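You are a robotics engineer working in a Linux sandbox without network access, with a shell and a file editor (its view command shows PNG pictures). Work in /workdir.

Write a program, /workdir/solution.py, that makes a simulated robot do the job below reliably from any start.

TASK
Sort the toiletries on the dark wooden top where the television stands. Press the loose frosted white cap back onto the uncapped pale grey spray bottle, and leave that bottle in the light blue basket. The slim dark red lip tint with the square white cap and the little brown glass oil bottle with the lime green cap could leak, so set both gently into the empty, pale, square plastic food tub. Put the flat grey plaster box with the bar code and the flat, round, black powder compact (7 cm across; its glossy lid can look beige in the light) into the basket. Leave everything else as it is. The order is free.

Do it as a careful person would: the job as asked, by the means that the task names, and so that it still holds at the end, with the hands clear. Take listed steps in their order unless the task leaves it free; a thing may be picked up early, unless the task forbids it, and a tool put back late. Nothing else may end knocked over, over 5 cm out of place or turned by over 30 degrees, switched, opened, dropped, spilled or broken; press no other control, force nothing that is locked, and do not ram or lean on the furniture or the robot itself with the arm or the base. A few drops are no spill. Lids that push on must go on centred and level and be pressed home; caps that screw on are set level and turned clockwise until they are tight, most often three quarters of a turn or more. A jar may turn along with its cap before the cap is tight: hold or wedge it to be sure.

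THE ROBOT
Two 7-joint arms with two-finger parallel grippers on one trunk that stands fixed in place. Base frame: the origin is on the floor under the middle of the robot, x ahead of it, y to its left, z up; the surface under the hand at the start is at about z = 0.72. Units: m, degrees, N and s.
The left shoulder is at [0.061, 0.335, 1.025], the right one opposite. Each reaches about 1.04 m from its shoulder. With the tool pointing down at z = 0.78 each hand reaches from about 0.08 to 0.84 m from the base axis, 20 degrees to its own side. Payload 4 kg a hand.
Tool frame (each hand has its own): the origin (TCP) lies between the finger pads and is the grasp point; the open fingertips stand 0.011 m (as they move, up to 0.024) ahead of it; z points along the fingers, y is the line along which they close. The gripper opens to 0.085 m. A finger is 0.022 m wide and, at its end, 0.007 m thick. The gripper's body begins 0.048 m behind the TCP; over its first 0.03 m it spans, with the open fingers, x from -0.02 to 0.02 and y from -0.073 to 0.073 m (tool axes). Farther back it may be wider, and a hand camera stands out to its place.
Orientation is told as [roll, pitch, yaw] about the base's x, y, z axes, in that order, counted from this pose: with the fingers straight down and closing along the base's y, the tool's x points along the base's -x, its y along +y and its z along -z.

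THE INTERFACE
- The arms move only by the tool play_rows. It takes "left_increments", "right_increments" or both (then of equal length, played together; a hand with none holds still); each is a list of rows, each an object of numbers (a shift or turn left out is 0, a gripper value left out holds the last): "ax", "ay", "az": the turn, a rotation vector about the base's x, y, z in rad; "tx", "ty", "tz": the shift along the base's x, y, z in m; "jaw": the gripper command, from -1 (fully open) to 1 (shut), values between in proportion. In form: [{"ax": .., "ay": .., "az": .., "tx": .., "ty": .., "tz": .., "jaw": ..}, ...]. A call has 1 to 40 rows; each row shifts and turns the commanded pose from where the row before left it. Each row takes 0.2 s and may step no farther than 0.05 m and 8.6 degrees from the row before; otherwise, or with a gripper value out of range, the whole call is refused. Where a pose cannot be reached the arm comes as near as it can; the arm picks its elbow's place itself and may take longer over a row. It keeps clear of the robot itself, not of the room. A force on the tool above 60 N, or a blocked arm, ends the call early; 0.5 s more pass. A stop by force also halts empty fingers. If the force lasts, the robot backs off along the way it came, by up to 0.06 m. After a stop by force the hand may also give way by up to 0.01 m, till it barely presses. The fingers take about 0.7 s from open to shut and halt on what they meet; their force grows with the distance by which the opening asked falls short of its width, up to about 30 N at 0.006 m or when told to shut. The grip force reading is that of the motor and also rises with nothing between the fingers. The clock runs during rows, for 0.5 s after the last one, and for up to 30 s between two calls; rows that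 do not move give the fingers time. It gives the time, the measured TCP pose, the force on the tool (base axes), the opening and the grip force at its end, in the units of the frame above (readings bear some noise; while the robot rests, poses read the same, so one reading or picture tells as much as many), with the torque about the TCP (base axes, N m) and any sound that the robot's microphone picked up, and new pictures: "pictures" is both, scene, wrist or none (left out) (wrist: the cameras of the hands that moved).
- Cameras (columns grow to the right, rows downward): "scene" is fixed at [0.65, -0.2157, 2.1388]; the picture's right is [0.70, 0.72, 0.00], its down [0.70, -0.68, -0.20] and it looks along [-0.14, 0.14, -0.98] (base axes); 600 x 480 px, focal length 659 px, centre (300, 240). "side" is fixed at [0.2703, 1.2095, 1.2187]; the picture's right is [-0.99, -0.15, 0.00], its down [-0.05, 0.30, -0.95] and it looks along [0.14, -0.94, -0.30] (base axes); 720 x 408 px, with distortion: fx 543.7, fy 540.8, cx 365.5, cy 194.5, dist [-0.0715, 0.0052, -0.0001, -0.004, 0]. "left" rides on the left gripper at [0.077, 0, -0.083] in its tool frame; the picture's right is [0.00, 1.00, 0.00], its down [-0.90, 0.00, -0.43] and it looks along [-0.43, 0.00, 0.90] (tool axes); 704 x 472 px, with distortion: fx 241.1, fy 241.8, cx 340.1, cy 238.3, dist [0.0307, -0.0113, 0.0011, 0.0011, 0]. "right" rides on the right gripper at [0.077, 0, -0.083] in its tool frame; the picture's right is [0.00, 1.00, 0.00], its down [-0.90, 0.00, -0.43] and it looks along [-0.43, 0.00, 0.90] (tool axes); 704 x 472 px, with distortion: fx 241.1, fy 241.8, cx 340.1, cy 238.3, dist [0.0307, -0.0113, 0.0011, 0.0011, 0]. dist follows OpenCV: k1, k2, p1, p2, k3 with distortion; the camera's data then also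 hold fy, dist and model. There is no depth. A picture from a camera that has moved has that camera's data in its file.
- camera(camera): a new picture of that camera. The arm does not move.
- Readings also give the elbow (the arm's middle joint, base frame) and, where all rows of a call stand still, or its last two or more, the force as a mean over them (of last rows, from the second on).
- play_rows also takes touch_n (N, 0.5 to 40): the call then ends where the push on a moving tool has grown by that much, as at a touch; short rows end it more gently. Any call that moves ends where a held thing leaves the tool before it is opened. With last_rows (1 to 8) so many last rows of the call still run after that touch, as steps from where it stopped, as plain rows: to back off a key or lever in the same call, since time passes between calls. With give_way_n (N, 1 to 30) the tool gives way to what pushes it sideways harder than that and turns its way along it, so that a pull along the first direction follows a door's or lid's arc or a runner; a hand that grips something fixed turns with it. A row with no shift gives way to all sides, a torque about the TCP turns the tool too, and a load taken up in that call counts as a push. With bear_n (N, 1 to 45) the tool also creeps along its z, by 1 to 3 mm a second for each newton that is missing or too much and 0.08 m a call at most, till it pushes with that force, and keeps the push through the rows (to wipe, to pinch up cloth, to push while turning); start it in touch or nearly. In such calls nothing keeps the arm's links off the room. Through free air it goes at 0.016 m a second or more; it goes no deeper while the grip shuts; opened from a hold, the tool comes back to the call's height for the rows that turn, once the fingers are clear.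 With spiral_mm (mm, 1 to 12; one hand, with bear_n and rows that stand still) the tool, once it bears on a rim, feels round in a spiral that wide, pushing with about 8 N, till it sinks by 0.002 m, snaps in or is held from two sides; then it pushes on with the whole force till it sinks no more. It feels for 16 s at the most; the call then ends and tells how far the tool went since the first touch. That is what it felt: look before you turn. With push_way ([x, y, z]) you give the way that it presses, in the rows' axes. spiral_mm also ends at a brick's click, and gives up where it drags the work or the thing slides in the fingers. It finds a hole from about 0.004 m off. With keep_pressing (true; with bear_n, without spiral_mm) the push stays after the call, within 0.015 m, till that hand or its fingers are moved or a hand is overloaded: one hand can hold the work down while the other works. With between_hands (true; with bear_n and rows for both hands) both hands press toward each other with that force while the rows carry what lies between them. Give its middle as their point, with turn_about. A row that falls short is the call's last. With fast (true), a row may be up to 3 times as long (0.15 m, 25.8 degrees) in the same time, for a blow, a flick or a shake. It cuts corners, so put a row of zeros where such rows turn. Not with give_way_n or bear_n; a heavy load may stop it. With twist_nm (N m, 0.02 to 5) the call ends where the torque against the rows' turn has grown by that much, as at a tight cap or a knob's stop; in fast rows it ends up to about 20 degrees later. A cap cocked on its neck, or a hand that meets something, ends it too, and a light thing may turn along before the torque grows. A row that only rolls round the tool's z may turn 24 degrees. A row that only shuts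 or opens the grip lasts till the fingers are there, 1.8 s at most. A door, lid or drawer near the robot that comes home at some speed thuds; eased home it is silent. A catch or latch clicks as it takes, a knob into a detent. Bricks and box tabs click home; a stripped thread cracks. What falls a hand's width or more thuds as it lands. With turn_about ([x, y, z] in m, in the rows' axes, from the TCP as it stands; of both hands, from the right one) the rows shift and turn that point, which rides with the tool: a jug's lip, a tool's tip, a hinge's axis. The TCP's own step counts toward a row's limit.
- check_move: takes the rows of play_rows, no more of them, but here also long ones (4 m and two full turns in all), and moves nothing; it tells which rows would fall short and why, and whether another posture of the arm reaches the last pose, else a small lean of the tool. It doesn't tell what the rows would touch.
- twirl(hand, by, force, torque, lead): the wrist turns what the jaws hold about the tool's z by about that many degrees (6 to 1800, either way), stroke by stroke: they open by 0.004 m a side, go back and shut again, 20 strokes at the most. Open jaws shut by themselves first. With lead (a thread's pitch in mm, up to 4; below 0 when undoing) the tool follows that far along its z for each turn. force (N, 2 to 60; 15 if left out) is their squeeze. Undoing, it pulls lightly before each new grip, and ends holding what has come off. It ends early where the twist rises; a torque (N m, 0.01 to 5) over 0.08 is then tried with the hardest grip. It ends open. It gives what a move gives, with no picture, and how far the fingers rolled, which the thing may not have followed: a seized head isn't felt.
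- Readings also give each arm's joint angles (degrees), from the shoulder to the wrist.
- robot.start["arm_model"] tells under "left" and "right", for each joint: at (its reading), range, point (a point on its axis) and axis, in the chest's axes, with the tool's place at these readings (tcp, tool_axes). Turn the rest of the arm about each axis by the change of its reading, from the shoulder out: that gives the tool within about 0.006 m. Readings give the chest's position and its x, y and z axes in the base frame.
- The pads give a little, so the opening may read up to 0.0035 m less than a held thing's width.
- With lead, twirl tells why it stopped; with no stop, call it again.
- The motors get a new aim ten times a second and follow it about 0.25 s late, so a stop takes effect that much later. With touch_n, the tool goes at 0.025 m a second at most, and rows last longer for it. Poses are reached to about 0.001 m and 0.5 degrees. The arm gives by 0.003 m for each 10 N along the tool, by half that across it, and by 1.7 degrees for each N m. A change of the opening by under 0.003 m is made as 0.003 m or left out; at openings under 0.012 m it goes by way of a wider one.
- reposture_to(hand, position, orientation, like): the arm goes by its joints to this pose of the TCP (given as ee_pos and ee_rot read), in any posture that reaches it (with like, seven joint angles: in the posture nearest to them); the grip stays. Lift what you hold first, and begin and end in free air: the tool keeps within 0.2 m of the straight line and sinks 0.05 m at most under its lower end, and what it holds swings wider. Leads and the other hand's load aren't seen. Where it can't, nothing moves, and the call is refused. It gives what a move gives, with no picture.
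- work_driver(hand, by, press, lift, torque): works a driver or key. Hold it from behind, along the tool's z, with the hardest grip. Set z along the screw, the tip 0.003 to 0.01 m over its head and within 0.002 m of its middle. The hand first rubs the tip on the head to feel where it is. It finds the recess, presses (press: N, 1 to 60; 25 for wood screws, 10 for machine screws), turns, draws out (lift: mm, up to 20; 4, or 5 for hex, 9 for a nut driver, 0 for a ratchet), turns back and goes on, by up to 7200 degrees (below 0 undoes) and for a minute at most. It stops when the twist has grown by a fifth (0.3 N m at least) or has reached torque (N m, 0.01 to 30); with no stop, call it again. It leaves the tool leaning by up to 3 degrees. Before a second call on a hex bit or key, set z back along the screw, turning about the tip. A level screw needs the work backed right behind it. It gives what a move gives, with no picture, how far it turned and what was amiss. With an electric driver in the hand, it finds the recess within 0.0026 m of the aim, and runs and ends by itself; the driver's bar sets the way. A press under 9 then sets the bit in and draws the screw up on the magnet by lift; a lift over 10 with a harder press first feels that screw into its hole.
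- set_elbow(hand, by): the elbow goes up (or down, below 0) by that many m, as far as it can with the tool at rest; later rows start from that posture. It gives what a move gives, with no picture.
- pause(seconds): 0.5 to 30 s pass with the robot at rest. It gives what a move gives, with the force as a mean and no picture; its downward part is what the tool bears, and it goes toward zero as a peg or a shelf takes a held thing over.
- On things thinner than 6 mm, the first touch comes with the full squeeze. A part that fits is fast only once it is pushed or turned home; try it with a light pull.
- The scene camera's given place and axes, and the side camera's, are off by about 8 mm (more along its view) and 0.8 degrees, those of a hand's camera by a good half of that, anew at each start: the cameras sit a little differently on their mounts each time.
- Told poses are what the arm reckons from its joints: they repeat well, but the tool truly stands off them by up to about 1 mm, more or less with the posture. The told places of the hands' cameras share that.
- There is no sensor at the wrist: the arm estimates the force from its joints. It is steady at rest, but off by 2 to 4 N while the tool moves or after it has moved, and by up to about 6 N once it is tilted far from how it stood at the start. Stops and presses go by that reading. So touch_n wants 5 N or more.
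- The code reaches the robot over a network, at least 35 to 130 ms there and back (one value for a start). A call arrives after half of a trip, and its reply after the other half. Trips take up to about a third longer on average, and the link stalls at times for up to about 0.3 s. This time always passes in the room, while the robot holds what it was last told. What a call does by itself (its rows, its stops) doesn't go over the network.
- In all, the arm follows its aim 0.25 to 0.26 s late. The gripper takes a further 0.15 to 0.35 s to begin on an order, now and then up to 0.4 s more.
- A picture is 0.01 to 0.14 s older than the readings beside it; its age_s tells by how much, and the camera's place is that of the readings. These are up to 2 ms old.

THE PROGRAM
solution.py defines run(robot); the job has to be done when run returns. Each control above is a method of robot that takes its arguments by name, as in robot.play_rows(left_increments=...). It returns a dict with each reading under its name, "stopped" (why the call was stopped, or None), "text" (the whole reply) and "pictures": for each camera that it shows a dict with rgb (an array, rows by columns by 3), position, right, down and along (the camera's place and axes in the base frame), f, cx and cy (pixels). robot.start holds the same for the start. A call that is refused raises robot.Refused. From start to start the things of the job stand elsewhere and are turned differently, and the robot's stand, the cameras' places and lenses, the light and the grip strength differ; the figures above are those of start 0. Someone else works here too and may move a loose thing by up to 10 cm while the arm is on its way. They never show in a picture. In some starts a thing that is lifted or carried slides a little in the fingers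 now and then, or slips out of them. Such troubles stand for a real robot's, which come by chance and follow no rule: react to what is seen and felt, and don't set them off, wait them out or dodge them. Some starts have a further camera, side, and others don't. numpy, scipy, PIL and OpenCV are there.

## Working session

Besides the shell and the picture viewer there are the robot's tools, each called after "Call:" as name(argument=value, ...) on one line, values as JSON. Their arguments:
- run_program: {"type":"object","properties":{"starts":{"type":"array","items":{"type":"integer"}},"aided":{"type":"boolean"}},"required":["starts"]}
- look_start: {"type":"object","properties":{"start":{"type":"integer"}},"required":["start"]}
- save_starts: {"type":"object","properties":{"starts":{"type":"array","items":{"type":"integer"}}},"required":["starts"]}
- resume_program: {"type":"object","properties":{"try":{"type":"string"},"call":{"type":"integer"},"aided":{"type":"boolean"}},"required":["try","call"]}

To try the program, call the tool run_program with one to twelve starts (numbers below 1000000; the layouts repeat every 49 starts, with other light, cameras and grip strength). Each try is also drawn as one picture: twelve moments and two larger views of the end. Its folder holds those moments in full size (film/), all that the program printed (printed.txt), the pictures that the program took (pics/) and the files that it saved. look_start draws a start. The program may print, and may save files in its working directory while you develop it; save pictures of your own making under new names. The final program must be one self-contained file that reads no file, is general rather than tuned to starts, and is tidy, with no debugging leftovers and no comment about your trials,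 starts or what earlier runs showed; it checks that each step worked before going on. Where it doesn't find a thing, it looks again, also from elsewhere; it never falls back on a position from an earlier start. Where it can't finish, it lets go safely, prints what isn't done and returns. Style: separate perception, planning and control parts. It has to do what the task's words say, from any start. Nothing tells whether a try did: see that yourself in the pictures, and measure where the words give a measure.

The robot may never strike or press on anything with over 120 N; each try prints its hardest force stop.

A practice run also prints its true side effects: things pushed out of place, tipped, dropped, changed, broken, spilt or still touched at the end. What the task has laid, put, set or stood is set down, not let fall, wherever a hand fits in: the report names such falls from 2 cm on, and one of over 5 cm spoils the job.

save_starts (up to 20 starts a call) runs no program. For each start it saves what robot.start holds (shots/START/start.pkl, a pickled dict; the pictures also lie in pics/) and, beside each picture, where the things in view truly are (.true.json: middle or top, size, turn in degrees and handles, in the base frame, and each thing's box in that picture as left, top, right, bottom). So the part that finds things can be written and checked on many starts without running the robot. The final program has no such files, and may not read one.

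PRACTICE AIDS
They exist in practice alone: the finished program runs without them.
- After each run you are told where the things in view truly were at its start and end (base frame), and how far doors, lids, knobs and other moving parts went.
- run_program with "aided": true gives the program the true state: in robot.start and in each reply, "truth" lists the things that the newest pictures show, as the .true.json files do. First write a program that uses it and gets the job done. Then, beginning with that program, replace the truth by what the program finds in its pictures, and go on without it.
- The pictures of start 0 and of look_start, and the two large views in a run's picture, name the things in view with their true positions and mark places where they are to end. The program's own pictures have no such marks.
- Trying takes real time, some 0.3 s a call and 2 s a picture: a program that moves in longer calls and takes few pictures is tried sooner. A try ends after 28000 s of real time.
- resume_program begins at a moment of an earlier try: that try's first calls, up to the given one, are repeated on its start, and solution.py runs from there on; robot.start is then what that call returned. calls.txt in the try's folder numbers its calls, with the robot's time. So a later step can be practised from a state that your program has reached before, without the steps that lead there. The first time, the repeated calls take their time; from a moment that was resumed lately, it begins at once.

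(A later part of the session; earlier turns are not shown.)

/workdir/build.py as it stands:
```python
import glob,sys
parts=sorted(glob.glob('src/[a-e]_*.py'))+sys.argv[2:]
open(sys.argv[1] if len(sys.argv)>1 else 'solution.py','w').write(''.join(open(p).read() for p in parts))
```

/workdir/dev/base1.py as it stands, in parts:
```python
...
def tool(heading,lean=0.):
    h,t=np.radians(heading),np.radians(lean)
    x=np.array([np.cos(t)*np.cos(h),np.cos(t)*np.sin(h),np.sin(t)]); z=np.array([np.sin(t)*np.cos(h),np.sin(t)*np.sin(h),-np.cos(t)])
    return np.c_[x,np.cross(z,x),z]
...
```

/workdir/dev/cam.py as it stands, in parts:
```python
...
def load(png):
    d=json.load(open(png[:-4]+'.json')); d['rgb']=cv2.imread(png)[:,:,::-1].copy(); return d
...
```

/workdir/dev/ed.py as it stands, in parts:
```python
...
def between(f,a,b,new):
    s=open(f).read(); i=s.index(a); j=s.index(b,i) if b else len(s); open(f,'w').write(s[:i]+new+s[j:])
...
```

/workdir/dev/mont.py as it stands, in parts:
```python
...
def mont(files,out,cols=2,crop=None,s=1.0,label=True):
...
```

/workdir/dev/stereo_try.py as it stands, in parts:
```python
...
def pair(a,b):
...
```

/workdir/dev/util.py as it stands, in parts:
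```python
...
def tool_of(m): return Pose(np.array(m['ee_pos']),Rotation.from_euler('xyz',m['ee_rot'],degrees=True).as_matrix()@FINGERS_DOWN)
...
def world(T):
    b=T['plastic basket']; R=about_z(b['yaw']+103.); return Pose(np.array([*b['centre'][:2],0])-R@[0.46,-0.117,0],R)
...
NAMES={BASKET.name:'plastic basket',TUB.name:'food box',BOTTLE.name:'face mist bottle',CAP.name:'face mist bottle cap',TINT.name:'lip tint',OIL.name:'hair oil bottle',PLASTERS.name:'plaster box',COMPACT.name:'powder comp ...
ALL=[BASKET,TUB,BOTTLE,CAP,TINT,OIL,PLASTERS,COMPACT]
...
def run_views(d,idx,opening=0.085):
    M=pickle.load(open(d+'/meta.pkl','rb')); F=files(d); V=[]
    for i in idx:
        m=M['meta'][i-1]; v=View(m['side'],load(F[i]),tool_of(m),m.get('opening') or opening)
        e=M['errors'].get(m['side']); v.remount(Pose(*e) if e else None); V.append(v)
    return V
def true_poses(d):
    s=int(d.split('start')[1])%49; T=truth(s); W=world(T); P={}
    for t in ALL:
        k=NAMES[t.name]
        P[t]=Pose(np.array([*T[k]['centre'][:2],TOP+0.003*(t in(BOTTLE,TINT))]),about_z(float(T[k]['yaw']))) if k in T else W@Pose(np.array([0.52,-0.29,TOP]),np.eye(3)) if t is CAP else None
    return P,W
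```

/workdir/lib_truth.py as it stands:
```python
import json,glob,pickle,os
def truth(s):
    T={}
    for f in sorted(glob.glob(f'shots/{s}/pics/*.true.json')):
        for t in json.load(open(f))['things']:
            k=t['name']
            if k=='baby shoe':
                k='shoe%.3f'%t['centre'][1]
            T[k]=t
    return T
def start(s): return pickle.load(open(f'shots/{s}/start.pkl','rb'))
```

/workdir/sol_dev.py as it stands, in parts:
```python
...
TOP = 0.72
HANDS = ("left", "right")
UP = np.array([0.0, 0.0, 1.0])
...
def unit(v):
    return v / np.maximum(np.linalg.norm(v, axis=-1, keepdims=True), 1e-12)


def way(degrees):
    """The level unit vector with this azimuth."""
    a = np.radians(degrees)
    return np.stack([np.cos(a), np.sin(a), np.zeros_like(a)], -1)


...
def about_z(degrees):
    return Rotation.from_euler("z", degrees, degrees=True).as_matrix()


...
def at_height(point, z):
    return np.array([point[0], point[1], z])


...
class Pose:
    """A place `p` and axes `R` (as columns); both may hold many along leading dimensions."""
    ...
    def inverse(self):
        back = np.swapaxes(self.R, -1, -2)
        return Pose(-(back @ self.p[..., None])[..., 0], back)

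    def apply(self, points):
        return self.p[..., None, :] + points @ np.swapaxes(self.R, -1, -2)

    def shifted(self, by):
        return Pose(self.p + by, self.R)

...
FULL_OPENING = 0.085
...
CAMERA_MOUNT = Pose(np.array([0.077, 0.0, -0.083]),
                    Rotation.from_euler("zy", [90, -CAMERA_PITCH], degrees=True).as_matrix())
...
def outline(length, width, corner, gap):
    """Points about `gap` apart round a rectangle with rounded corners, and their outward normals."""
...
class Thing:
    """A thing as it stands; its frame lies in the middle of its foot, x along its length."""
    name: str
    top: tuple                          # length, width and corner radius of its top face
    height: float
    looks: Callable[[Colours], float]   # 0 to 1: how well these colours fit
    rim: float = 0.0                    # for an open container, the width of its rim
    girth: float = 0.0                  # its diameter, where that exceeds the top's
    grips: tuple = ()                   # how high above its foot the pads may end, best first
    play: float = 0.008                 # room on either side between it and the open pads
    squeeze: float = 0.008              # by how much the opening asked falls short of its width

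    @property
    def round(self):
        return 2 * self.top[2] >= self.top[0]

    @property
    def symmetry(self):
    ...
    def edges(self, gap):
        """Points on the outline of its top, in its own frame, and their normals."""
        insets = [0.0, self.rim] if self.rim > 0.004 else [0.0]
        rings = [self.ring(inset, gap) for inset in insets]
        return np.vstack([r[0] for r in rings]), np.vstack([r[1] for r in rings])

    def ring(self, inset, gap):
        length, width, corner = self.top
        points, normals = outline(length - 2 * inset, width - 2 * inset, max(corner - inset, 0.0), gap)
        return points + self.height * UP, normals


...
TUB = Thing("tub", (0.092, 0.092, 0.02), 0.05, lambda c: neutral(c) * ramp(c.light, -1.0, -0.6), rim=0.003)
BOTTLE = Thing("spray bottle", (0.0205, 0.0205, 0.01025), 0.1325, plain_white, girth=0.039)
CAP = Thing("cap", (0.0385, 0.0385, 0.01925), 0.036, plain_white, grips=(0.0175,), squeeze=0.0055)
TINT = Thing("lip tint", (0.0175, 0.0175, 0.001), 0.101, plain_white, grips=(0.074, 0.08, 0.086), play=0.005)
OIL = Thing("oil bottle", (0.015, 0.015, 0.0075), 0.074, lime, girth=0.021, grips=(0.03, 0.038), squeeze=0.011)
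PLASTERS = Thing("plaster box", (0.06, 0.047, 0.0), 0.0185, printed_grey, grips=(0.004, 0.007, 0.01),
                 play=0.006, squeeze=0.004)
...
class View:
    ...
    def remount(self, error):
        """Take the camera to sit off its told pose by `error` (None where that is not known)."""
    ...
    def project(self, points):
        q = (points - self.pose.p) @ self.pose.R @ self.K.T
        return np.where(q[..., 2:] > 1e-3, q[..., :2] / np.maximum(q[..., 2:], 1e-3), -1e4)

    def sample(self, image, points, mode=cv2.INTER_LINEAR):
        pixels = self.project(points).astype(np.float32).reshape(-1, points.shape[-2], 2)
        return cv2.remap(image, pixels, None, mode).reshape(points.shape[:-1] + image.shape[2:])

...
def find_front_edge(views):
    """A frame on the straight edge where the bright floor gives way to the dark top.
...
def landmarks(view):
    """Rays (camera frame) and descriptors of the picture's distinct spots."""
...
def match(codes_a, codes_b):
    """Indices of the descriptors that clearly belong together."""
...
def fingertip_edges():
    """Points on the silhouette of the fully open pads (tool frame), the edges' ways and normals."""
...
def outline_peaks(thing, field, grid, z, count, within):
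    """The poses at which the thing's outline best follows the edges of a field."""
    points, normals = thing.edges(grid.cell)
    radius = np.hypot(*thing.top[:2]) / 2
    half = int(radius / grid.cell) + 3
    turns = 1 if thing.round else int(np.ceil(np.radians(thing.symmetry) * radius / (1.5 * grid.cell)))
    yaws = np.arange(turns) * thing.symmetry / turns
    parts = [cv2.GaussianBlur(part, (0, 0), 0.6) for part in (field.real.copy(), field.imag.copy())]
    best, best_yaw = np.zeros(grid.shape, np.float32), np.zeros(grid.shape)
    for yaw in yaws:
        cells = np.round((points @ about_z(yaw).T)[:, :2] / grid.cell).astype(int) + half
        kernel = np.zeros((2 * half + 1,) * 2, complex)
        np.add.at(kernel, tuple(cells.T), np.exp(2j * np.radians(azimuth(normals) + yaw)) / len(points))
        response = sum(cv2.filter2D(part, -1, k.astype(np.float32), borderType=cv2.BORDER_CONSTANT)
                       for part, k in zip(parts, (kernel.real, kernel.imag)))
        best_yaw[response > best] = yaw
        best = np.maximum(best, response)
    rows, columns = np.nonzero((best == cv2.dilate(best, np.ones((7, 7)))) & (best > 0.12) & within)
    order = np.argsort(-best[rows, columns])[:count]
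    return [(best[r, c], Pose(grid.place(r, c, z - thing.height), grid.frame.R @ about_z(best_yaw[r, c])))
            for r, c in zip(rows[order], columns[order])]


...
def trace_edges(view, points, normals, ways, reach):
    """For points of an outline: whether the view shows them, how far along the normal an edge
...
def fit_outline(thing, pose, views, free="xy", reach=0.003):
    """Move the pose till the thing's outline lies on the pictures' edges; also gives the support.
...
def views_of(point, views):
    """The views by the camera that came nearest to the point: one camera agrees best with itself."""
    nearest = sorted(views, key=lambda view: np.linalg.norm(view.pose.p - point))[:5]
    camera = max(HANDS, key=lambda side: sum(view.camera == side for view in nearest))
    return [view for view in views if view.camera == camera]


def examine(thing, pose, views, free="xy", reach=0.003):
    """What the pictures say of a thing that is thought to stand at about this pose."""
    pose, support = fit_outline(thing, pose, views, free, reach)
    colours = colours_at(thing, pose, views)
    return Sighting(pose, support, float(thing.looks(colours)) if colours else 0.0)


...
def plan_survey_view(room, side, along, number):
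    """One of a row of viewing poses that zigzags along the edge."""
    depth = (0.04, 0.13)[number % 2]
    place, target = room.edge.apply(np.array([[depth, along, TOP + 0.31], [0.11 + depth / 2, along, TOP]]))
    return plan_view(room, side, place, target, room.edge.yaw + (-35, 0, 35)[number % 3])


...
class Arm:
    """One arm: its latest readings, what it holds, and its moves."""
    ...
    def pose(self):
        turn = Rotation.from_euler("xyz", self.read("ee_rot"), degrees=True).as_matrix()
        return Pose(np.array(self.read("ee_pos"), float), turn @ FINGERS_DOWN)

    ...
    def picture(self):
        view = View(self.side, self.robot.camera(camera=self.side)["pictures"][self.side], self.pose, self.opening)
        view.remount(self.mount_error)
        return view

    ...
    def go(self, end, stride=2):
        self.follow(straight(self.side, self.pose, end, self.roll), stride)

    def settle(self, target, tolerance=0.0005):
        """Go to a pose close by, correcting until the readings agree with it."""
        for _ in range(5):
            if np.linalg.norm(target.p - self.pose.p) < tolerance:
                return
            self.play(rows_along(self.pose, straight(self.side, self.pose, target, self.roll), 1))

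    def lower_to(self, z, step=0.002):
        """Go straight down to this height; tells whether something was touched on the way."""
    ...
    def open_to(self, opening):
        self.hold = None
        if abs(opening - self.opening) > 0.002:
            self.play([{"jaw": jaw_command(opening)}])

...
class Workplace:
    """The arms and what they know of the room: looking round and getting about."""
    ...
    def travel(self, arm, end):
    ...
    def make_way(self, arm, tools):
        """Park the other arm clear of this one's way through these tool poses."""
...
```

View /workdir/runs/017_start20/film.png

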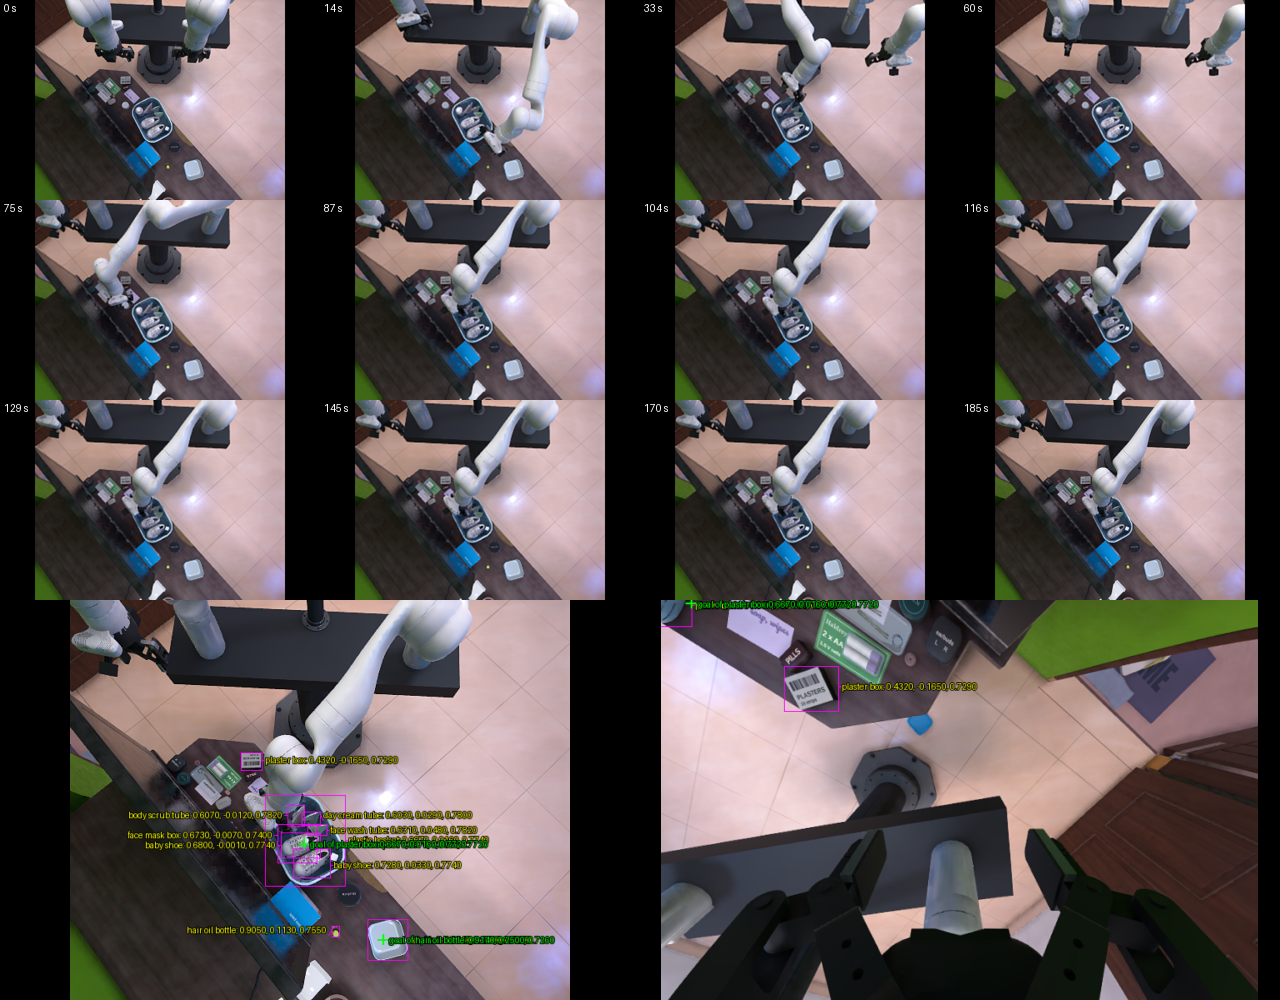

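```bash
cd /workdir && cat > dev/tmp.py <<'EOF'
from dev.util import *
import sol_dev
for s in (36,46):
    d=f'runs/017_start{s}'; MM=pickle.load(open(d+'/meta.pkl','rb')); M=MM['meta']; P,W=true_poses(d)
    print(s,{h:(np.round(1000*e[0],1),np.round(Rotation.from_matrix(e[1]).as_rotvec(degrees=True),2)) for h,e in MM['errors'].items()})
    print([(m['side'][0],*np.round(W.inverse().apply((tool_of(m)@CAMERA_MOUNT).p[None])[0],2).tolist()) for m in M])
    V=run_views(d,range(1,len(M)+1))
    for h in HANDS:
        vs=[v for v in V if v.camera==h][:-1 if s==36 else None]
        marks=[landmarks(v) for v in vs]
        n=sum(len(match(marks[a][1],marks[b][1])[0]) for a,b in combinations(range(len(vs)),2) if 0.03<np.linalg.norm(vs[a].told.p-vs[b].told.p)<0.25)
        print(h,len(vs),[len(m[0]) for m in marks],n)
    e=find_front_edge(V); print('edge',np.round((W.inverse()@e).p,3),(W.inverse()@e).yaw)
    for th in ALL:
        if P[th] is not None:
            x=examine(th,P[th],views_of(P[th].p,V),'xyz'); print('  ',th.name,'%.2f %.2f'%(x.support,x.likeness),np.round(1000*(x.pose.p-P[th].p),1))
EOF
python -m dev.tmp; python -m dev.pic runs/017_start46 8 9 10 11 12 13
```

```text
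36 {'left': (array([-2.6, -0.8,  6. ]), array([-0.44,  0.36,  1.11])), 'right': (array([ -1.4,  -2.8, -12.7]), array([-0.12,  0.06,  0.17]))}
[('l', 0.41, -0.2, 1.03), ('l', 0.5, -0.14, 1.03), ('l', 0.0, 0.04, 1.03), ('l', 0.03, 0.15, 1.03), ('l', -0.07, 0.14, 1.03), ('l', -0.04, 0.24, 1.03), ('l', -0.15, 0.23, 1.03), ('l', -0.12, 0.33, 1.03), ('l', -0.23, 0.32, 1.03), ('l', -0.2, 0.42, 1.03), ('l', -0.31, 0.41, 1.03), ('r', 0.12, -0.09, 1.03), ('r', 0.23, -0.08, 1.03), ('r', 0.2, -0.18, 1.03), ('r', 0.31, -0.17, 1.03), ('r', 0.28, -0.27, 1.03), ('r', 0.38, -0.26, 1.03), ('l', -0.59, -0.11, 1.11), ('r', 0.19, -0.5, 1.11)]
left 11 [1091, 1208, 459, 362, 319, 361, 334, 261, 286, 298, 236] 1376
right 6 [855, 975, 885, 1074, 960, 1129] 1445
edge [ 0.375 -0.598  0.   ] 0.5000000000000092
   basket 0.89 1.00 [ 1.2 -0.3  0.2]
   tub 0.00 0.00 [0. 0. 0.]
   spray bottle 0.95 1.00 [ 0.9  0.5 -0.3]
   cap 0.88 1.00 [ 0.6  0.4 -0.4]
   oil bottle 0.00 0.00 [0. 0. 0.]
   plaster box 0.91 1.00 [1.  0.4 1.1]
   powder compact 0.84 1.00 [ 3.2  0.4 -2. ]
46 {'left': (array([-2.7, -4.2,  0.6]), array([ 0.11, -0.42,  0.03])), 'right': (array([-1.3, -7.6, 14.8]), array([-1.02,  0.35,  0.03]))}
[('l', 0.41, 0.05, 1.03), ('l', 0.51, 0.11, 1.03), ('l', 0.41, 0.17, 1.03), ('l', 0.51, 0.23, 1.03), ('l', 0.41, 0.29, 1.03), ('l', 0.5, 0.35, 1.03), ('r', 0.41, -0.01, 1.03), ('r', 0.5, -0.07, 1.03), ('r', 0.41, -0.13, 1.03), ('r', 0.5, -0.19, 1.03), ('r', 0.41, -0.25, 1.03), ('r', 0.51, -0.31, 1.03), ('r', 0.41, -0.37, 1.03), ('r', 0.51, -0.43, 1.03), ('r', 0.41, -0.49, 1.03), ('r', 0.5, -0.55, 1.03), ('r', 0.42, -0.61, 1.03)]
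left 6 [719, 747, 631, 844, 513, 595] 627
right 11 [1202, 1283, 1237, 1256, 1199, 1304, 1124, 1176, 1192, 1153, 1135] 3611
edge [0.385 0.004 0.   ] 0.5
   basket 0.43 1.00 [ 0.9 -1.2 -2.6]
   tub 1.00 1.00 [ 0.7 -0.4  0.5]
   spray bottle 0.24 0.51 [ 2.1 -1.  -4.6]
   cap 0.93 1.00 [  1.    0.4 -12.6]
   lip tint 0.79 1.00 [  1.4   0.1 -10.6]
   oil bottle 1.00 1.00 [-0.6 -0.6  1.4]
   plaster box 0.92 1.00 [  1.3   0.7 -10.7]
   powder compact 0.85 1.00 [ 0.3 -0.7  0.3]
```

```bash
cd /workdir && cat > dev/tmp.py <<'EOF'
from dev.util import *
ims=[]
for s,h in ((46,'right'),(36,'right'),(46,'left'),(20,'right')):
    d=f'runs/017_start{s}'; MM=pickle.load(open(d+'/meta.pkl','rb')); M=MM['meta']
    V=[v for v in run_views(d,range(1,18)) if v.camera==h]
    im=np.percentile([v.smooth for v in V],85,axis=0); im=np.uint8(255*(im/255)**0.6)[:,:,::-1]
    k=3; im=cv2.resize(im,None,fx=k,fy=k,interpolation=cv2.INTER_CUBIC)
    tips,_,_=fingertip_edges(); v=V[0]
    for q in v.project(v.tool.apply(tips)): cv2.circle(im,tuple(np.int32(q*k+k/2).tolist()),1,(0,0,255),-1)
    v.remount(None)
    for q in v.project(v.tool.apply(tips)): cv2.circle(im,tuple(np.int32(q*k+k/2).tolist()),1,(0,255,0),-1)
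    ims.append(im[220*k:370*k,220*k:460*k])
mont(ims,'pics/m.png',2)
EOF
python -m dev.tmp; cat dev/edge_test.py
```

```text
from dev.util import *
import time
for s in range(49):
    st=start(s); V=start_views(st); W=world(truth(s)); t=time.time(); out=[]
    for vs in (V,[v for v in V if v.camera!='side'],[v for v in V if v.camera=='scene'],[v for v in V if v.camera in HANDS]):
        e=W.inverse()@find_front_edge(vs); k=(-0.117-e.p[1])/e.R[1,1]
        out.append('%d/%.1f'%(round(float(e.p[0]+k*e.R[0,1]-0.375)*1000),round(float(e.yaw),1)))
    print(s,*out,end=' | ')
print(time.time()-t)
```

View /workdir/pics/m.png

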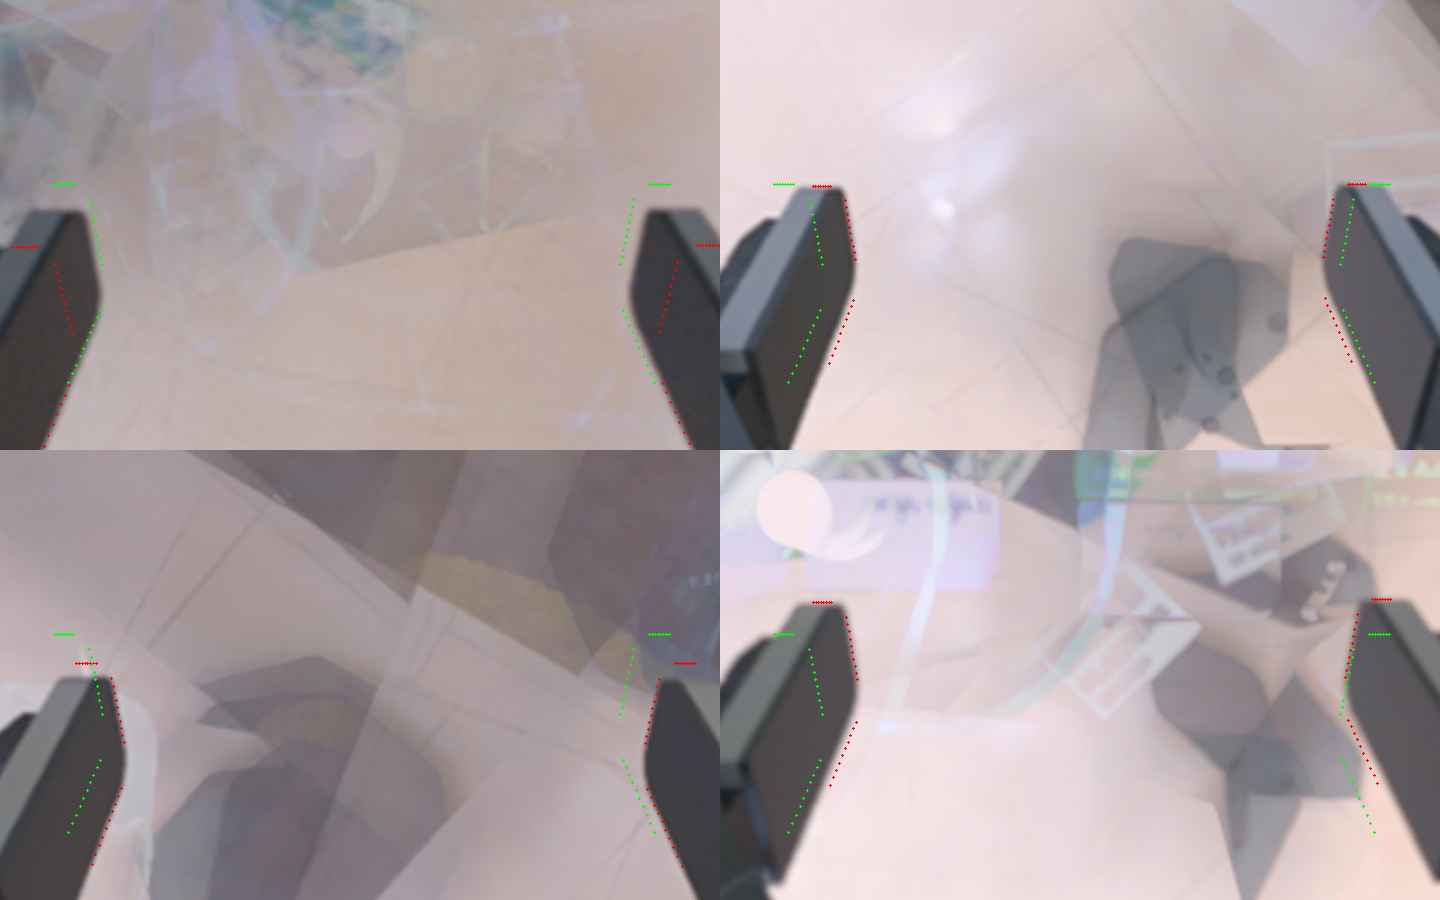

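```bash
cd /workdir && cat > /tmp/e1.py <<'EOF'
from dev.ed import *
between(B,'def find_mount_error(views):','''

# ======================================================================================
# Perception: things''','''def fingertip_rays(views):
    """Rays (camera frame) to the points of fingertip_edges, from pictures with open fingers."""
    tips, ways, normals = fingertip_edges()
    backlit = copy(views[0])
    backlit.smooth = np.percentile([view.smooth for view in views], 85, axis=0).astype(np.float32)
    backlit.pose, grey = CAMERA_MOUNT, np.log(backlit.smooth.mean(2) + 20)
    across, along = np.arange(-0.018, 0.0181, 0.001), np.arange(-0.024, 0.0241, 0.002)
    shifts = np.array(list(product(across, across, along))) @ CAMERA_MOUNT.R.T

    def contrast(part):
        beside, within = (backlit.sample(grey, tips + 0.0008 * s * normals - part[:, None]) for s in (1, -1))
        return np.clip(beside - within, -0.3, 0.3).mean(1)

    backlit.pose = CAMERA_MOUNT.shifted(shifts[np.concatenate([contrast(p) for p in np.array_split(shifts, 8)]).argmax()])
    _, shift, _ = trace_edges(backlit, tips, normals, ways, 0.001)
    return unit(backlit.pose.inverse().apply(tips + shift[:, None] * normals))


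def find_mount_error(views):
    """How the camera sits off its told pose, from pictures with open fingers; None if unsure.

    The rays to each spot of the room have to meet, and the fingertips have to show where they are.
    """
    marks = [landmarks(view) for view in views]
    pairs = []
    for a, b in combinations(range(len(views)), 2):
        apart = np.linalg.norm(views[a].told.p - views[b].told.p)
        if 0.03 < apart < 0.25 and len(marks[a][0]) and len(marks[b][0]):
            i, j = match(marks[a][1], marks[b][1])
            pairs.append((views[a].told, views[b].told, marks[a][0][i], marks[b][0][j]))
    if len(views) < 4 or sum(len(pair[2]) for pair in pairs) < 200:
        return None
    focal, tip_rays = views[0].K[0, 0], fingertip_rays(views)
    tips, tip_ways, _ = fingertip_edges()

    def error_of(x):
        return Pose(x[:3], Rotation.from_rotvec(x[3:]).as_matrix())

    def room_misses(x):
        error, pixels = error_of(x), []
        for told_a, told_b, rays_a, rays_b in pairs:
            a, b = told_a @ error, told_b @ error
            rays_a, rays_b = rays_a @ a.R.T, rays_b @ b.R.T
            plane_a, plane_b = np.cross(a.p - b.p, rays_a), np.cross(a.p - b.p, rays_b)
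            pixels.append(focal * np.sum(plane_a * rays_b, 1) / np.sqrt(np.sum(plane_a ** 2 + plane_b ** 2, 1)))
        return np.concatenate(pixels)

    def tip_misses(x):
        camera = CAMERA_MOUNT @ error_of(x)
        return focal * np.sum(unit(np.cross(tips - camera.p, tip_ways)) * (tip_rays @ camera.R.T), 1)

    x = least_squares(lambda x: np.r_[tip_misses(x), 1000 * x[3:]], np.zeros(6), x_scale=1e-3).x
    plausible = np.abs(room_misses(x)) < 12
    for spread in (2.0, 1.0, 0.4):
        x = least_squares(lambda x: np.r_[room_misses(x)[plausible], np.tile(tip_misses(x), 10)], x,
                          loss="cauchy", f_scale=spread, x_scale=1e-3).x
    agree = max(np.median(np.abs(room_misses(x))), np.median(np.abs(tip_misses(x)))) < 1.0
    return error_of(x) if agree else None
''')
EOF
PYTHONPATH=. python /tmp/e1.py; python build.py sol_dev.py; cat > dev/edge_test.py <<'EOF'
from dev.util import *
class R:
    def __init__(s,st): s.start=st
for s in range(49):
    st=start(s); W=world(truth(s)); w=Workplace(R(st)); e=W.inverse()@w.room.edge; k=(-0.117-e.p[1])/e.R[1,1]
    print(s,'%d/%.1f/%d'%(round(float(e.p[0]+k*e.R[0,1]-0.375)*1000),round(float(e.yaw),1),1000*(w.middle-k)),end=' | ')
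EOF
(python -m dev.edge_test > /tmp/edge.txt &  python -m dev.cal_test tool 'runs/01[67]_*' v; wait); cat /tmp/edge.txt
```

```text
start1 l 7 0.340 [ 0.3 -1.2 -0.3] [ 0.  -0.7  0.1] [ 0.5 -0.7 -0.4] [-0.   0.1  1.3]
start1 r 10 0.206 [ 1.  -0.4  1.2] [ 0.4 -0.1 -0.6] [ 1.1 -0.1 -0.4] [0.8 0.1 1. ]
start14 l 8 0.251 [1.5 0.2 1.3] [ 1.4 -0.1  0.9] [ 1.2 -0.3  1.4] [ 0.8 -0.   1. ]
start14 r 8 0.190 [ 0.5  0.4 -0.1] [ 0.5  0.4 -1.1] [ 1.1  0.1 -0.3] [ 0.1  1.  -0.3]
start4 l 8 0.215 [ 0.7 -0.3  0.7] [ 0.7 -0.2  0.5] [0.4 0.2 1.4] [ 0.4 -0.4  0.5]
start4 r 8 0.219 [0.2 0.1 0.4] [ 0.1  0.3 -0.6] [ 0.9  0.  -0.2] [-0.   0.7  0.2]
start41 l 9 0.260 [0.6 0.4 0.4] [0.5 0.3 0.2] [ 0.1 -0.6  1.8] [ 0.7 -0.   0.7]
start41 r 8 0.194 [1.2 0.4 0. ] [ 0.5  1.1 -0.6] [ 0.7 -0.1 -0.2] [ 1.1  0.7 -0.1]
start11 l 16 0.264 [0.8 0.4 1.3] [0.9 0.5 0.8] [0.7 0.7 0.8] [0.9 0.4 0.1]
start20 l 10 0.209 [0.1 0.2 1.3] [0.8 0.3 1. ] [ 1.5 -0.1  1.2] [ 1.1 -0.5  0.9]
start20 r 7 0.183 [1.5 0.1 0.3] [ 1.3  0.2 -0.4] [ 1.4  0.5 -0.4] [ 1.   0.6 -0. ]
start21 l 8 0.294 [0.6 0.7 0.6] [0.5 0.7 0.5] [1.  0.9 0.8] [0.4 0.6 0.2]
start21 r 8 0.211 [0.7 0.6 0. ] [ 0.7  0.9 -0.7] [ 1.4  0.4 -0.3] [0.5 0.1 1.7]
start22 l 9 0.281 [0.6 0.1 0.8] [ 0.2 -0.2  0.3] [ 0.8 -0.2  1.2] [ 0.5 -0.8  0.6]
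start22 r 6 0.207 [ 0.4 -0.3 -1. ] [ 0.4 -0.3 -1.7] [ 0.5 -0.3 -1. ] [ 0.6 -1.8  1.1]
start32 l 8 0.217 [-0.6 -0.4  0.3] [-0.4  0.1  0. ] [-0.5 -0.2 -0.4] [-1.   0.3 -0.3]
start32 r 8 0.216 [ 0.3  0.9 -1.2] [-0.   1.1 -2.3] [ 0.8  0.6 -2.3] [-0.4  1.3 -1.9]
0 -8/1.0/23 | 1 -2/-1.0/10 | 2 14/-0.5/34 | 3 14/-0.5/-36 | 4 -23/-1.0/1 | 5 2/1.0/-36 | 6 5/-2.0/-24 | 7 -27/1.0/-27 | 8 -3/-1.0/-28 | 9 9/0.0/-3 | 10 3/-0.5/-5 | 11 -14/1.5/-23 | 12 -5/0.5/10 | 13 -7/-0.5/-5 | 14 3/-0.5/-6 | 15 -2/-1.0/-38 | 16 3/-0.5/4 | 17 4/-0.5/-15 | 18 0/0.0/-22 | 19 0/0.0/-13 | 20 -5/0.5/30 | 21 -3/0.5/-20 | 22 -7/-0.5/-25 | 23 -3/0.5/-20 | 24 -7/-0.5/-15 | 25 0/0.0/-42 | 26 2/1.0/-17 | 27 -1/0.0/-13 | 28 -4/0.5/-40 | 29 4/-0.5/3 | 30 7/-1.0/1 | 31 10/0.0/-12 | 32 3/-0.5/-16 | 33 0/0.0/-12 | 34 1/1.0/3 | 35 -58/1.0/-23 | 36 -4/0.5/39 | 37 -13/1.5/-25 | 38 -14/0.5/-20 | 39 4/-0.5/-15 | 40 3/-0.5/-45 | 41 -4/0.5/-19 | 42 3/-0.5/-26 | 43 7/0.5/-20 | 44 4/-0.5/-25 | 45 3/-0.5/14 | 46 0/0.0/-12 | 47 -7/-0.5/-25 | 48 3/-0.5/-46 | Traceback (most recent call last):
  File "<frozen runpy>", line 203, in _run_module_as_main
  File "<frozen runpy>", line 88, in _run_code
  File "/workdir/dev/cal_test.py", line 28, in <module>
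    q,sup=fit_outline(th,P[th],vs,'xyz'); e.append((q.p-P[th].p)@W.R*1000)
          ~~~~~~~~~~~^^^^^^^^^^^^^^^^^^^
  File "/workdir/sol_dev.py", line 583, in fit_outline
    views = sorted(views, key=lambda v: np.linalg.norm(v.pose.p - pose.p))[:8]
            ~~~~~~^^^^^^^^^^^^^^^^^^^^^^^^^^^^^^^^^^^^^^^^^^^^^^^^^^^^^^^^
  File "/workdir/sol_dev.py", line 583, in <lambda>
    views = sorted(views, key=lambda v: np.linalg.norm(v.pose.p - pose.p))[:8]
                                                                  ^^^^^^
AttributeError: 'NoneType' object has no attribute 'p'
```

```bash
cd /workdir && cat > /tmp/e1.py <<'EOF'
from dev.ed import *
between('dev/util.py','def true_poses(d):',None,'''FIXED={CAP:(0.52,-0.29,-90),TINT:(0.433,-0.029,-65),OIL:(0.56,0.12,-90),PLASTERS:(0.422,-0.412,-40),BOTTLE:(0.48,-0.199,30)}
def true_poses(d):
    s=int(d.split('start')[1])%49; T=truth(s); W=world(T); P={}
    for t in ALL:
        k=NAMES[t.name]; z=TOP+0.003*(t in(BOTTLE,TINT))
        P[t]=Pose(np.array([*T[k]['centre'][:2],z]),about_z(float(T[k]['yaw']))) if k in T else W@Pose(np.array([*FIXED[t][:2],z]),about_z(float(FIXED[t][2]))) if t in FIXED else None
    return P,W
''')
between(J,'''            planned = (plan_survey_view''','            if arm.mount_error is None:','''            tools = [plan_survey_view(room, side, along, number) for number, along in enumerate(stations)]
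            tools = [tool for tool in tools if tool is not None]
            self.make_way(arm, tools)
            arm.open_to(FULL_OPENING)
            for tool in tools:
                with suppress(OutOfReach):
                    self.travel(arm, tool)
                    own.append(arm.picture())
''')
EOF
PYTHONPATH=. python /tmp/e1.py; python build.py sol_dev.py; python -m dev.cal_test tool 'runs/017_start[34][26]' v; cat > dev/tmp.py <<'EOF'
from dev.util import *
ims=[]
for s,i in ((32,21),(20,22),(21,21),(22,20),(11,21),(42,24)):
    d=f'runs/017_start{s}'; v=run_views(d,[i])[0]; P,W=true_poses(d)
    b=fit_outline(BOTTLE,P[BOTTLE],[v])[0]
    c=v.project(b.p+0.112*UP); k=5
    im=cv2.resize(v.rgb[:,:,::-1],None,fx=k,fy=k,interpolation=cv2.INTER_CUBIC)
    for r,h,col in ((0.01025,0.1325,(0,0,255)),(0.0175,0.112,(0,200,0)),(0.0195,0.102,(255,0,0))):
        for q in v.project(b.p+h*UP+r*way(np.arange(0,360,15.))): cv2.circle(im,tuple(np.int32(q*k+k/2-0.5).tolist()),2,col,-1)
    x,y=np.int32(c*k); im=cv2.copyMakeBorder(im,220,220,220,220,cv2.BORDER_CONSTANT); ims.append(im[y:y+440,x:x+440])
mont(ims,'pics/m.png',3)
EOF
python -m dev.tmp
```

```text
start32 l 8 0.217 [-0.6 -0.4  0.3] [-0.4  0.1  0. ] [-0.5 -0.2 -0.4] [-1.   0.3 -0.3]
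start32 r 8 0.216 [ 0.3  0.9 -1.2] [-0.   1.1 -2.3] [ 0.8  0.6 -2.3] [-0.4  1.3 -1.9]
start36 l 11 0.284 [ 1.6 -2.3  1.8] [ 4.   9.2 -9.1] [ 1.  -0.2  0.6] [ 0.7 -1.9  1.1]
start36 r 6 0.178 [ 0.   0.7 -0.1] [-0.2  0.2 -1.8] [ 0.4  0.3 -2.1] [ 1.  -0.  -2.6]
start42 l 8 0.227 [0.5 1.  0.9] [0.9 0.6 1.2] [1.6 1.  1.7] [0.5 0.5 0.5]
start42 r 8 0.213 [0.2 0.9 0.7] [ 0.2  1.2 -0.1] [0.2 1.5 0.5] [0.  1.1 1.6]
start46 l 6 0.386 [1.7 0.7 0.1] [ 1.  -0.8  0.6] [ 1.5 -0.8 -0.3] [ 0.4 -1.2  0.1]
start46 r 11 0.218 [1.  0.9 0.7] [ 0.5  0.3 -0.5] [ 1.2  0.1 -0.2] [0.5 0.4 0.6]
tool resid [0.217 0.216 0.284 0.178 0.227 0.213 0.386 0.218] mean [ 0.58  0.53 -0.37] rms [1.08 1.86 2.01]
```

View /workdir/pics/m.png

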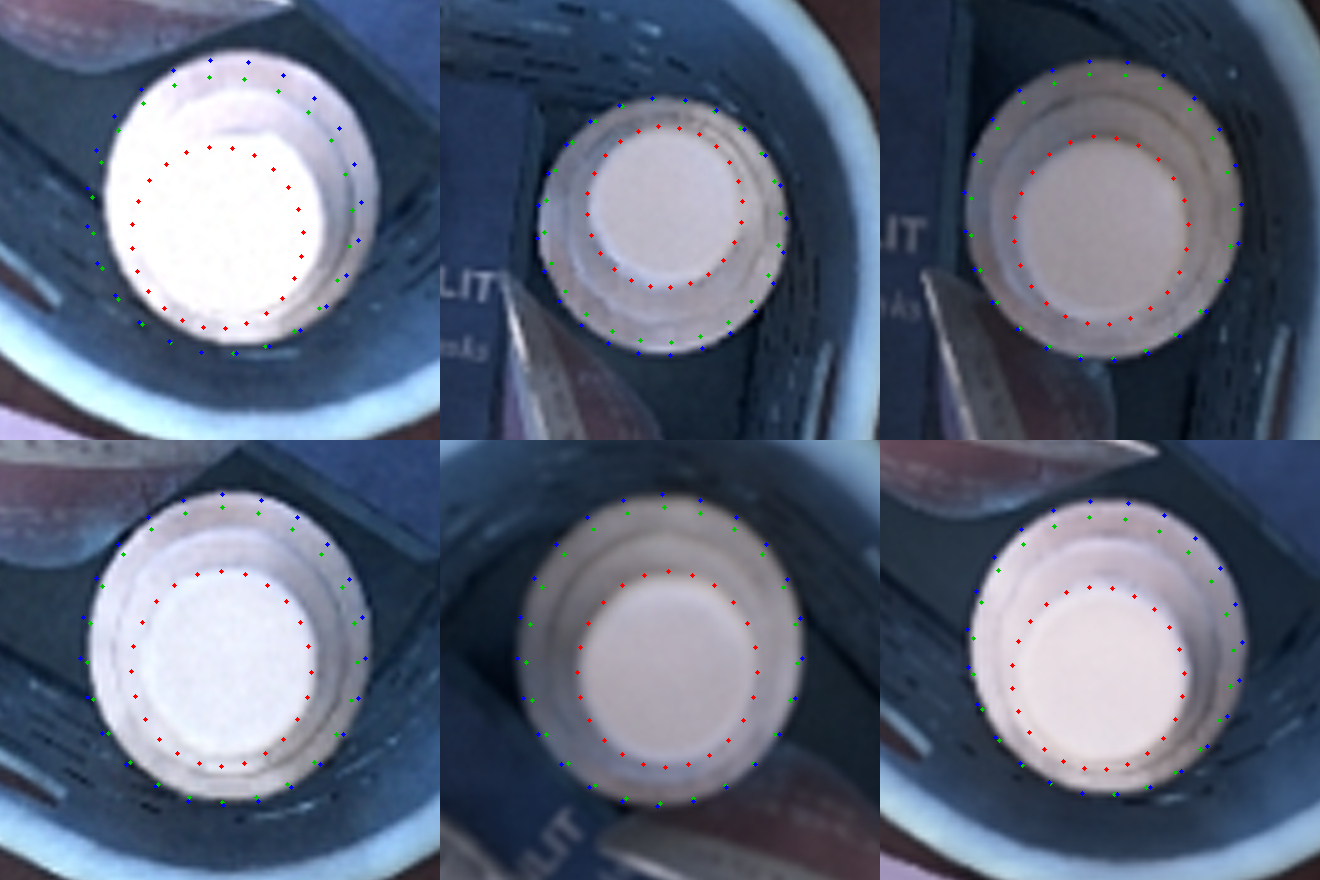

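```bash
cd /workdir && cat > /tmp/e1.py <<'EOF'
from dev.ed import *
sub(A,'''    girth: float = 0.0                  # its diameter, where that exceeds the top's
''','''    girth: float = 0.0                  # its diameter, where that exceeds the top's
    shoulder: float = 0.0               # the height at which that girth shows as an edge from above
''')
sub(A,'''        rings = [self.ring(inset, gap) for inset in insets]
''','''        rings = [self.ring(inset, gap) for inset in insets]
        if self.shoulder:
            points, normals = outline(*self.footprint, gap)
            rings.append((points + self.shoulder * UP, normals))
''')
sub(A,'plain_white, girth=0.039)','plain_white, girth=0.0382, shoulder=0.102)')
sub(A,'"""Points on the outline of its top, in its own frame, and their normals."""','"""Points on its outline as seen from above, in its own frame, and their normals."""')
sub(B,'''    points, normals = thing.edges(grid.cell)
''','''    points, normals = (a[thing.edges(grid.cell)[0][:, 2] == thing.height] for a in thing.edges(grid.cell))
''')
EOF
PYTHONPATH=. python /tmp/e1.py; python build.py sol_dev.py; cat > dev/tmp.py <<'EOF'
from dev.util import *
for g,h in ((0.0382,0.102),(0.0378,0.102),(0.0382,0.100),(0.0382,0.098)):
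  B=replace(BOTTLE,girth=g,shoulder=h); out=[]
  for s,i in ((32,21),(20,22),(21,21),(22,20),(11,21),(42,24)):
    d=f'runs/017_start{s}'; v=run_views(d,[i])[0]; P,W=true_poses(d)
    a,sa=fit_outline(replace(BOTTLE,shoulder=0),P[BOTTLE],[v]); b,sb=fit_outline(B,P[BOTTLE],[v])
    out.append('%.2f>%.2f %s'%(sa,sb,np.round(1000*v.tool.R.T@(b.p-a.p),1)[:2]))
  print(g,h,*out)
EOF
python -m dev.tmp; awk '$2>84 && $2<96' runs/017_start20/calls.txt | tr '\n' ';'
cat > dev/exp_probe.py <<'EOF'


def run(robot):
    arm = Arm(robot, "left")
    start = arm.pose
    centre = np.array([0.6235, -0.0557, 0.0])
    def probe(d, top):
        arm.go(Pose(at_height(arm.pose.p, top), start.R))
        arm.settle(Pose(at_height(centre + d, top), start.R), 0.0002)
        before = arm.pose.p
        arm.lower_to(0.861)
        return '%s>%s %.1f' % (np.round(1000*(before-centre)[:2],1).tolist(), np.round(1000*(arm.pose.p-centre)[:2],1).tolist(), 1000*arm.pose.p[2]-800)
    for y in (-0.0008,-0.0004,0,0.0004,0.0008):
        print(*[probe(np.array([x,y,0]),0.879) for x in (-0.0008,-0.0004,0,0.0004,0.0008)],sep=' | ')
    print(*[probe(np.array([x,0,0]),0.902) for x in (0.003,0.004,0.005,0.006,0.008)],sep=' | ')
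EOF
python build.py solution.py dev/exp_probe.py
```

```text
0.0382 0.102 0.40>0.79 [1.4 2.3] 0.96>0.94 [0.2 0.1] 0.97>0.99 [0.2 0. ] 0.69>0.90 [0.7 0.8] 1.00>1.00 [ 0. -0.] 0.68>0.87 [0.4 0.4]
0.0378 0.102 0.40>0.78 [1.4 2.3] 0.96>0.92 [0.2 0.1] 0.97>0.91 [0.2 0. ] 0.69>0.82 [0.6 0.8] 1.00>0.94 [ 0.1 -0.1] 0.68>0.86 [0.3 0.4]
0.0382 0.1 0.40>0.77 [1.2 2.3] 0.96>0.87 [0.3 0.1] 0.97>0.96 [0.1 0. ] 0.69>0.81 [0.5 0.7] 1.00>0.99 [-0. -0.] 0.68>0.84 [0.2 0.3]
0.0382 0.098 0.40>0.75 [1.1 2.3] 0.96>0.85 [0.5 0.2] 0.97>0.82 [0. 0.] 0.69>0.78 [0.4 0.7] 1.00>0.83 [-0.1  0. ] 0.68>0.82 [0.  0.3]
77 84.3 s play_rows;78 84.4 s camera;79 84.5 s check_move;80 85.4 s play_rows;81 85.5 s check_move;82 86.2 s play_rows;83 87.0 s play_rows;84 87.7 s play_rows;85 88.5 s play_rows;86 89.4 s play_rows;87 90.1 s play_rows;88 90.2 s check_move;89 92.1 s play_rows;90 92.9 s play_rows;91 93.0 s check_move;92 95.0 s play_rows;93 95.7 s play_rows;
```

Call:
resume_program(try="017_start20", call=90, aided=true)

```text
start 20: the program ran to its end; ended at 299 s after 267 calls; force stops 0; side effects: face mist/cap is still touched; picture: runs/018_start20/film.png
truly, at the start (base frame, m): face mist bottle middle [0.623, -0.056, 0.779], turned -15.0 degrees; lip tint middle [0.71, 0.098, 0.757], turned -110.0 degrees; food box middle [0.914, 0.25, 0.745], turned 17.0 degrees; hair oil bottle middle [0.905, 0.113, 0.755], turned -135.0 degrees; powder compact middle [0.805, 0.147, 0.725], turned -81.0 degrees; plastic basket middle [0.667, 0.016, 0.774], turned -148.0 degrees; plaster box middle [0.432, -0.165, 0.729], turned -85.0 degrees; face mist bottle button middle [0.623, -0.056, 0.848], slid to -0.0 (shut 0.0, open 0.005); television middle [0.715, -0.241, 0.925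], turned -135.0 degrees; pill box lid middle [0.477, -0.16, 0.732], turned to -0.0 degrees (shut 0.0, open 105.0); pill box middle [0.478, -0.16, 0.724], turned -157.0 degrees; body scrub tube middle [0.607, -0.012, 0.782], turned 144.0 degrees; paper slip middle [0.523, -0.122, 0.72], its own corners [[0.533, -0.072, 0.72], [0.476, -0.138, 0.72], [0.513, -0.171, 0.72], [0.571, -0.105, 0.72]], 100% lying open; face mist bottle cap middle [0.587, -0.148, 0.738], turned -135.0 degrees; battery pack middle [0.471, -0.248, 0.728], turned -131.0 degrees; day cream tube middle [0.603, 0.029, 0.78], turned 116.0 degrees
truly, at the end (base frame, m): face mist bottle middle [0.624, -0.057, 0.779], turned -15.0 degrees; lip tint middle [0.71, 0.098, 0.757], turned -110.0 degrees; food box middle [0.914, 0.25, 0.745], turned 17.0 degrees; hair oil bottle middle [0.905, 0.113, 0.755], turned -135.0 degrees; powder compact middle [0.805, 0.147, 0.725], turned -81.0 degrees; plastic basket middle [0.667, 0.016, 0.774], turned -148.0 degrees; plaster box middle [0.432, -0.165, 0.729], turned -85.0 degrees; face mist bottle cap middle [0.632, -0.056, 0.872], turned 158.0 degrees; face mist bottle button middle [0.624, -0.057, 0.848], slid to -0.0 (shut 0.0, open 0.005); body scrub tube middle [0.607, -0.012, 0.782], turned 144.0 degrees; baby shoe middle [0.68, -0.001, 0.774]; day cream tube middle [0.603, 0.029, 0.78], turned 116.0 degrees; face wash tube middle [0.631, 0.048, 0.782], turned 95.0 degrees; face mask box middle [0.673, -0.007, 0.74], turned -148.0 degrees; baby shoe middle [0.728, 0.033, 0.774]; television middle [0.715, -0.241, 0.925], turned -135.0 degrees
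truly, parts that move: face mist bottle button slides from 0 (shut) to 5 (open) mm: -0 at the start, -0 to -0 on the way, -0 at the end; pill box lid turns from 0 (shut) to 105 (open) degrees: -0 at the start, -0 to -0 on the way, -0 at the end; earbud case lid turns from 0 (shut) to 105 (open) degrees: -0 at the start, -0 to -0 on the way, -0 at the end; powder compact lid turns from 0 (shut) to 110 (open) degrees: -0 at the start, -0 to -0 on the way, -0 at the end; television power button slides from 0 (shut) to 2 (open) mm: -0 at the start, -0 to -0 on the way, -0 at the end; floss box lid turns from 0 (shut) to 105 (open) degrees: -0 at the start, -0 to -0 on the way, -0 at the end
[-0.6, -0.1]>[-0.5, 0.4] 66.7 | [0.1, -1.0]>[0.2, -0.8] 75.2 | [-0.3, -0.4]>[-0.4, -0.6] 75.3 | [0.3, 0.1]>[1.1, -0.4] 75.2 | [0.9, -1.5]>[1.5, -1.7] 75.1
[-0.5, -0.8]>[-0.6, -1.1] 75.3 | [-0.6, -1.0]>[0.1, -0.4] 75.3 | [0.2, -0.5]>[0.4, -0.8] 74.7 | [-0.1, -1.1]>[1.0, -1.2] 67.0 | [0.6, -0.6]>[1.8, -0.5] 66.9
[-0.1, 0.4]>[0.0, 0.0] 75.6 | [-0.2, -0.1]>[0.0, -0.6] 75.3 | [0.0, 0.0]>[0.0, -0.5] 75.4 | [1.3, -0.6]>[1.4, -0.6] 75.1 | [1.0, -0.2]>[1.1, -0.2] 75.4
[-0.7, 0.3]>[-0.6, 0.1] 75.6 | [0.0, 0.5]>[-0.1, 0.6] 75.6 | [-0.2, 0.1]>[0.6, -0.6] 75.8 | [1.1, 0.3]>[1.0, -0.3] 75.2 | [1.2, -0.3]>[1.9, -0.1] 75.4
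[-1.2, -0.2]>[0.1, -0.4] 75.5 | [-0.1, 0.8]>[0.1, 0.6] 75.5 | [0.3, 0.5]>[1.1, 1.0] 75.5 | [0.3, 0.4]>[0.8, 0.3] 75.5 | [-0.4, 1.0]>[0.3, 0.5] 75.4
[3.2, 0.0]>[3.9, 0.0] 75.3 | [3.7, -0.3]>[4.1, -1.0] 75.3 | [5.3, 0.1]>[4.9, -0.5] 75.2 | [5.5, -0.1]>[6.4, 0.2] 75.3 | [7.5, 0.8]>[7.9, 0.1] 94.4
```

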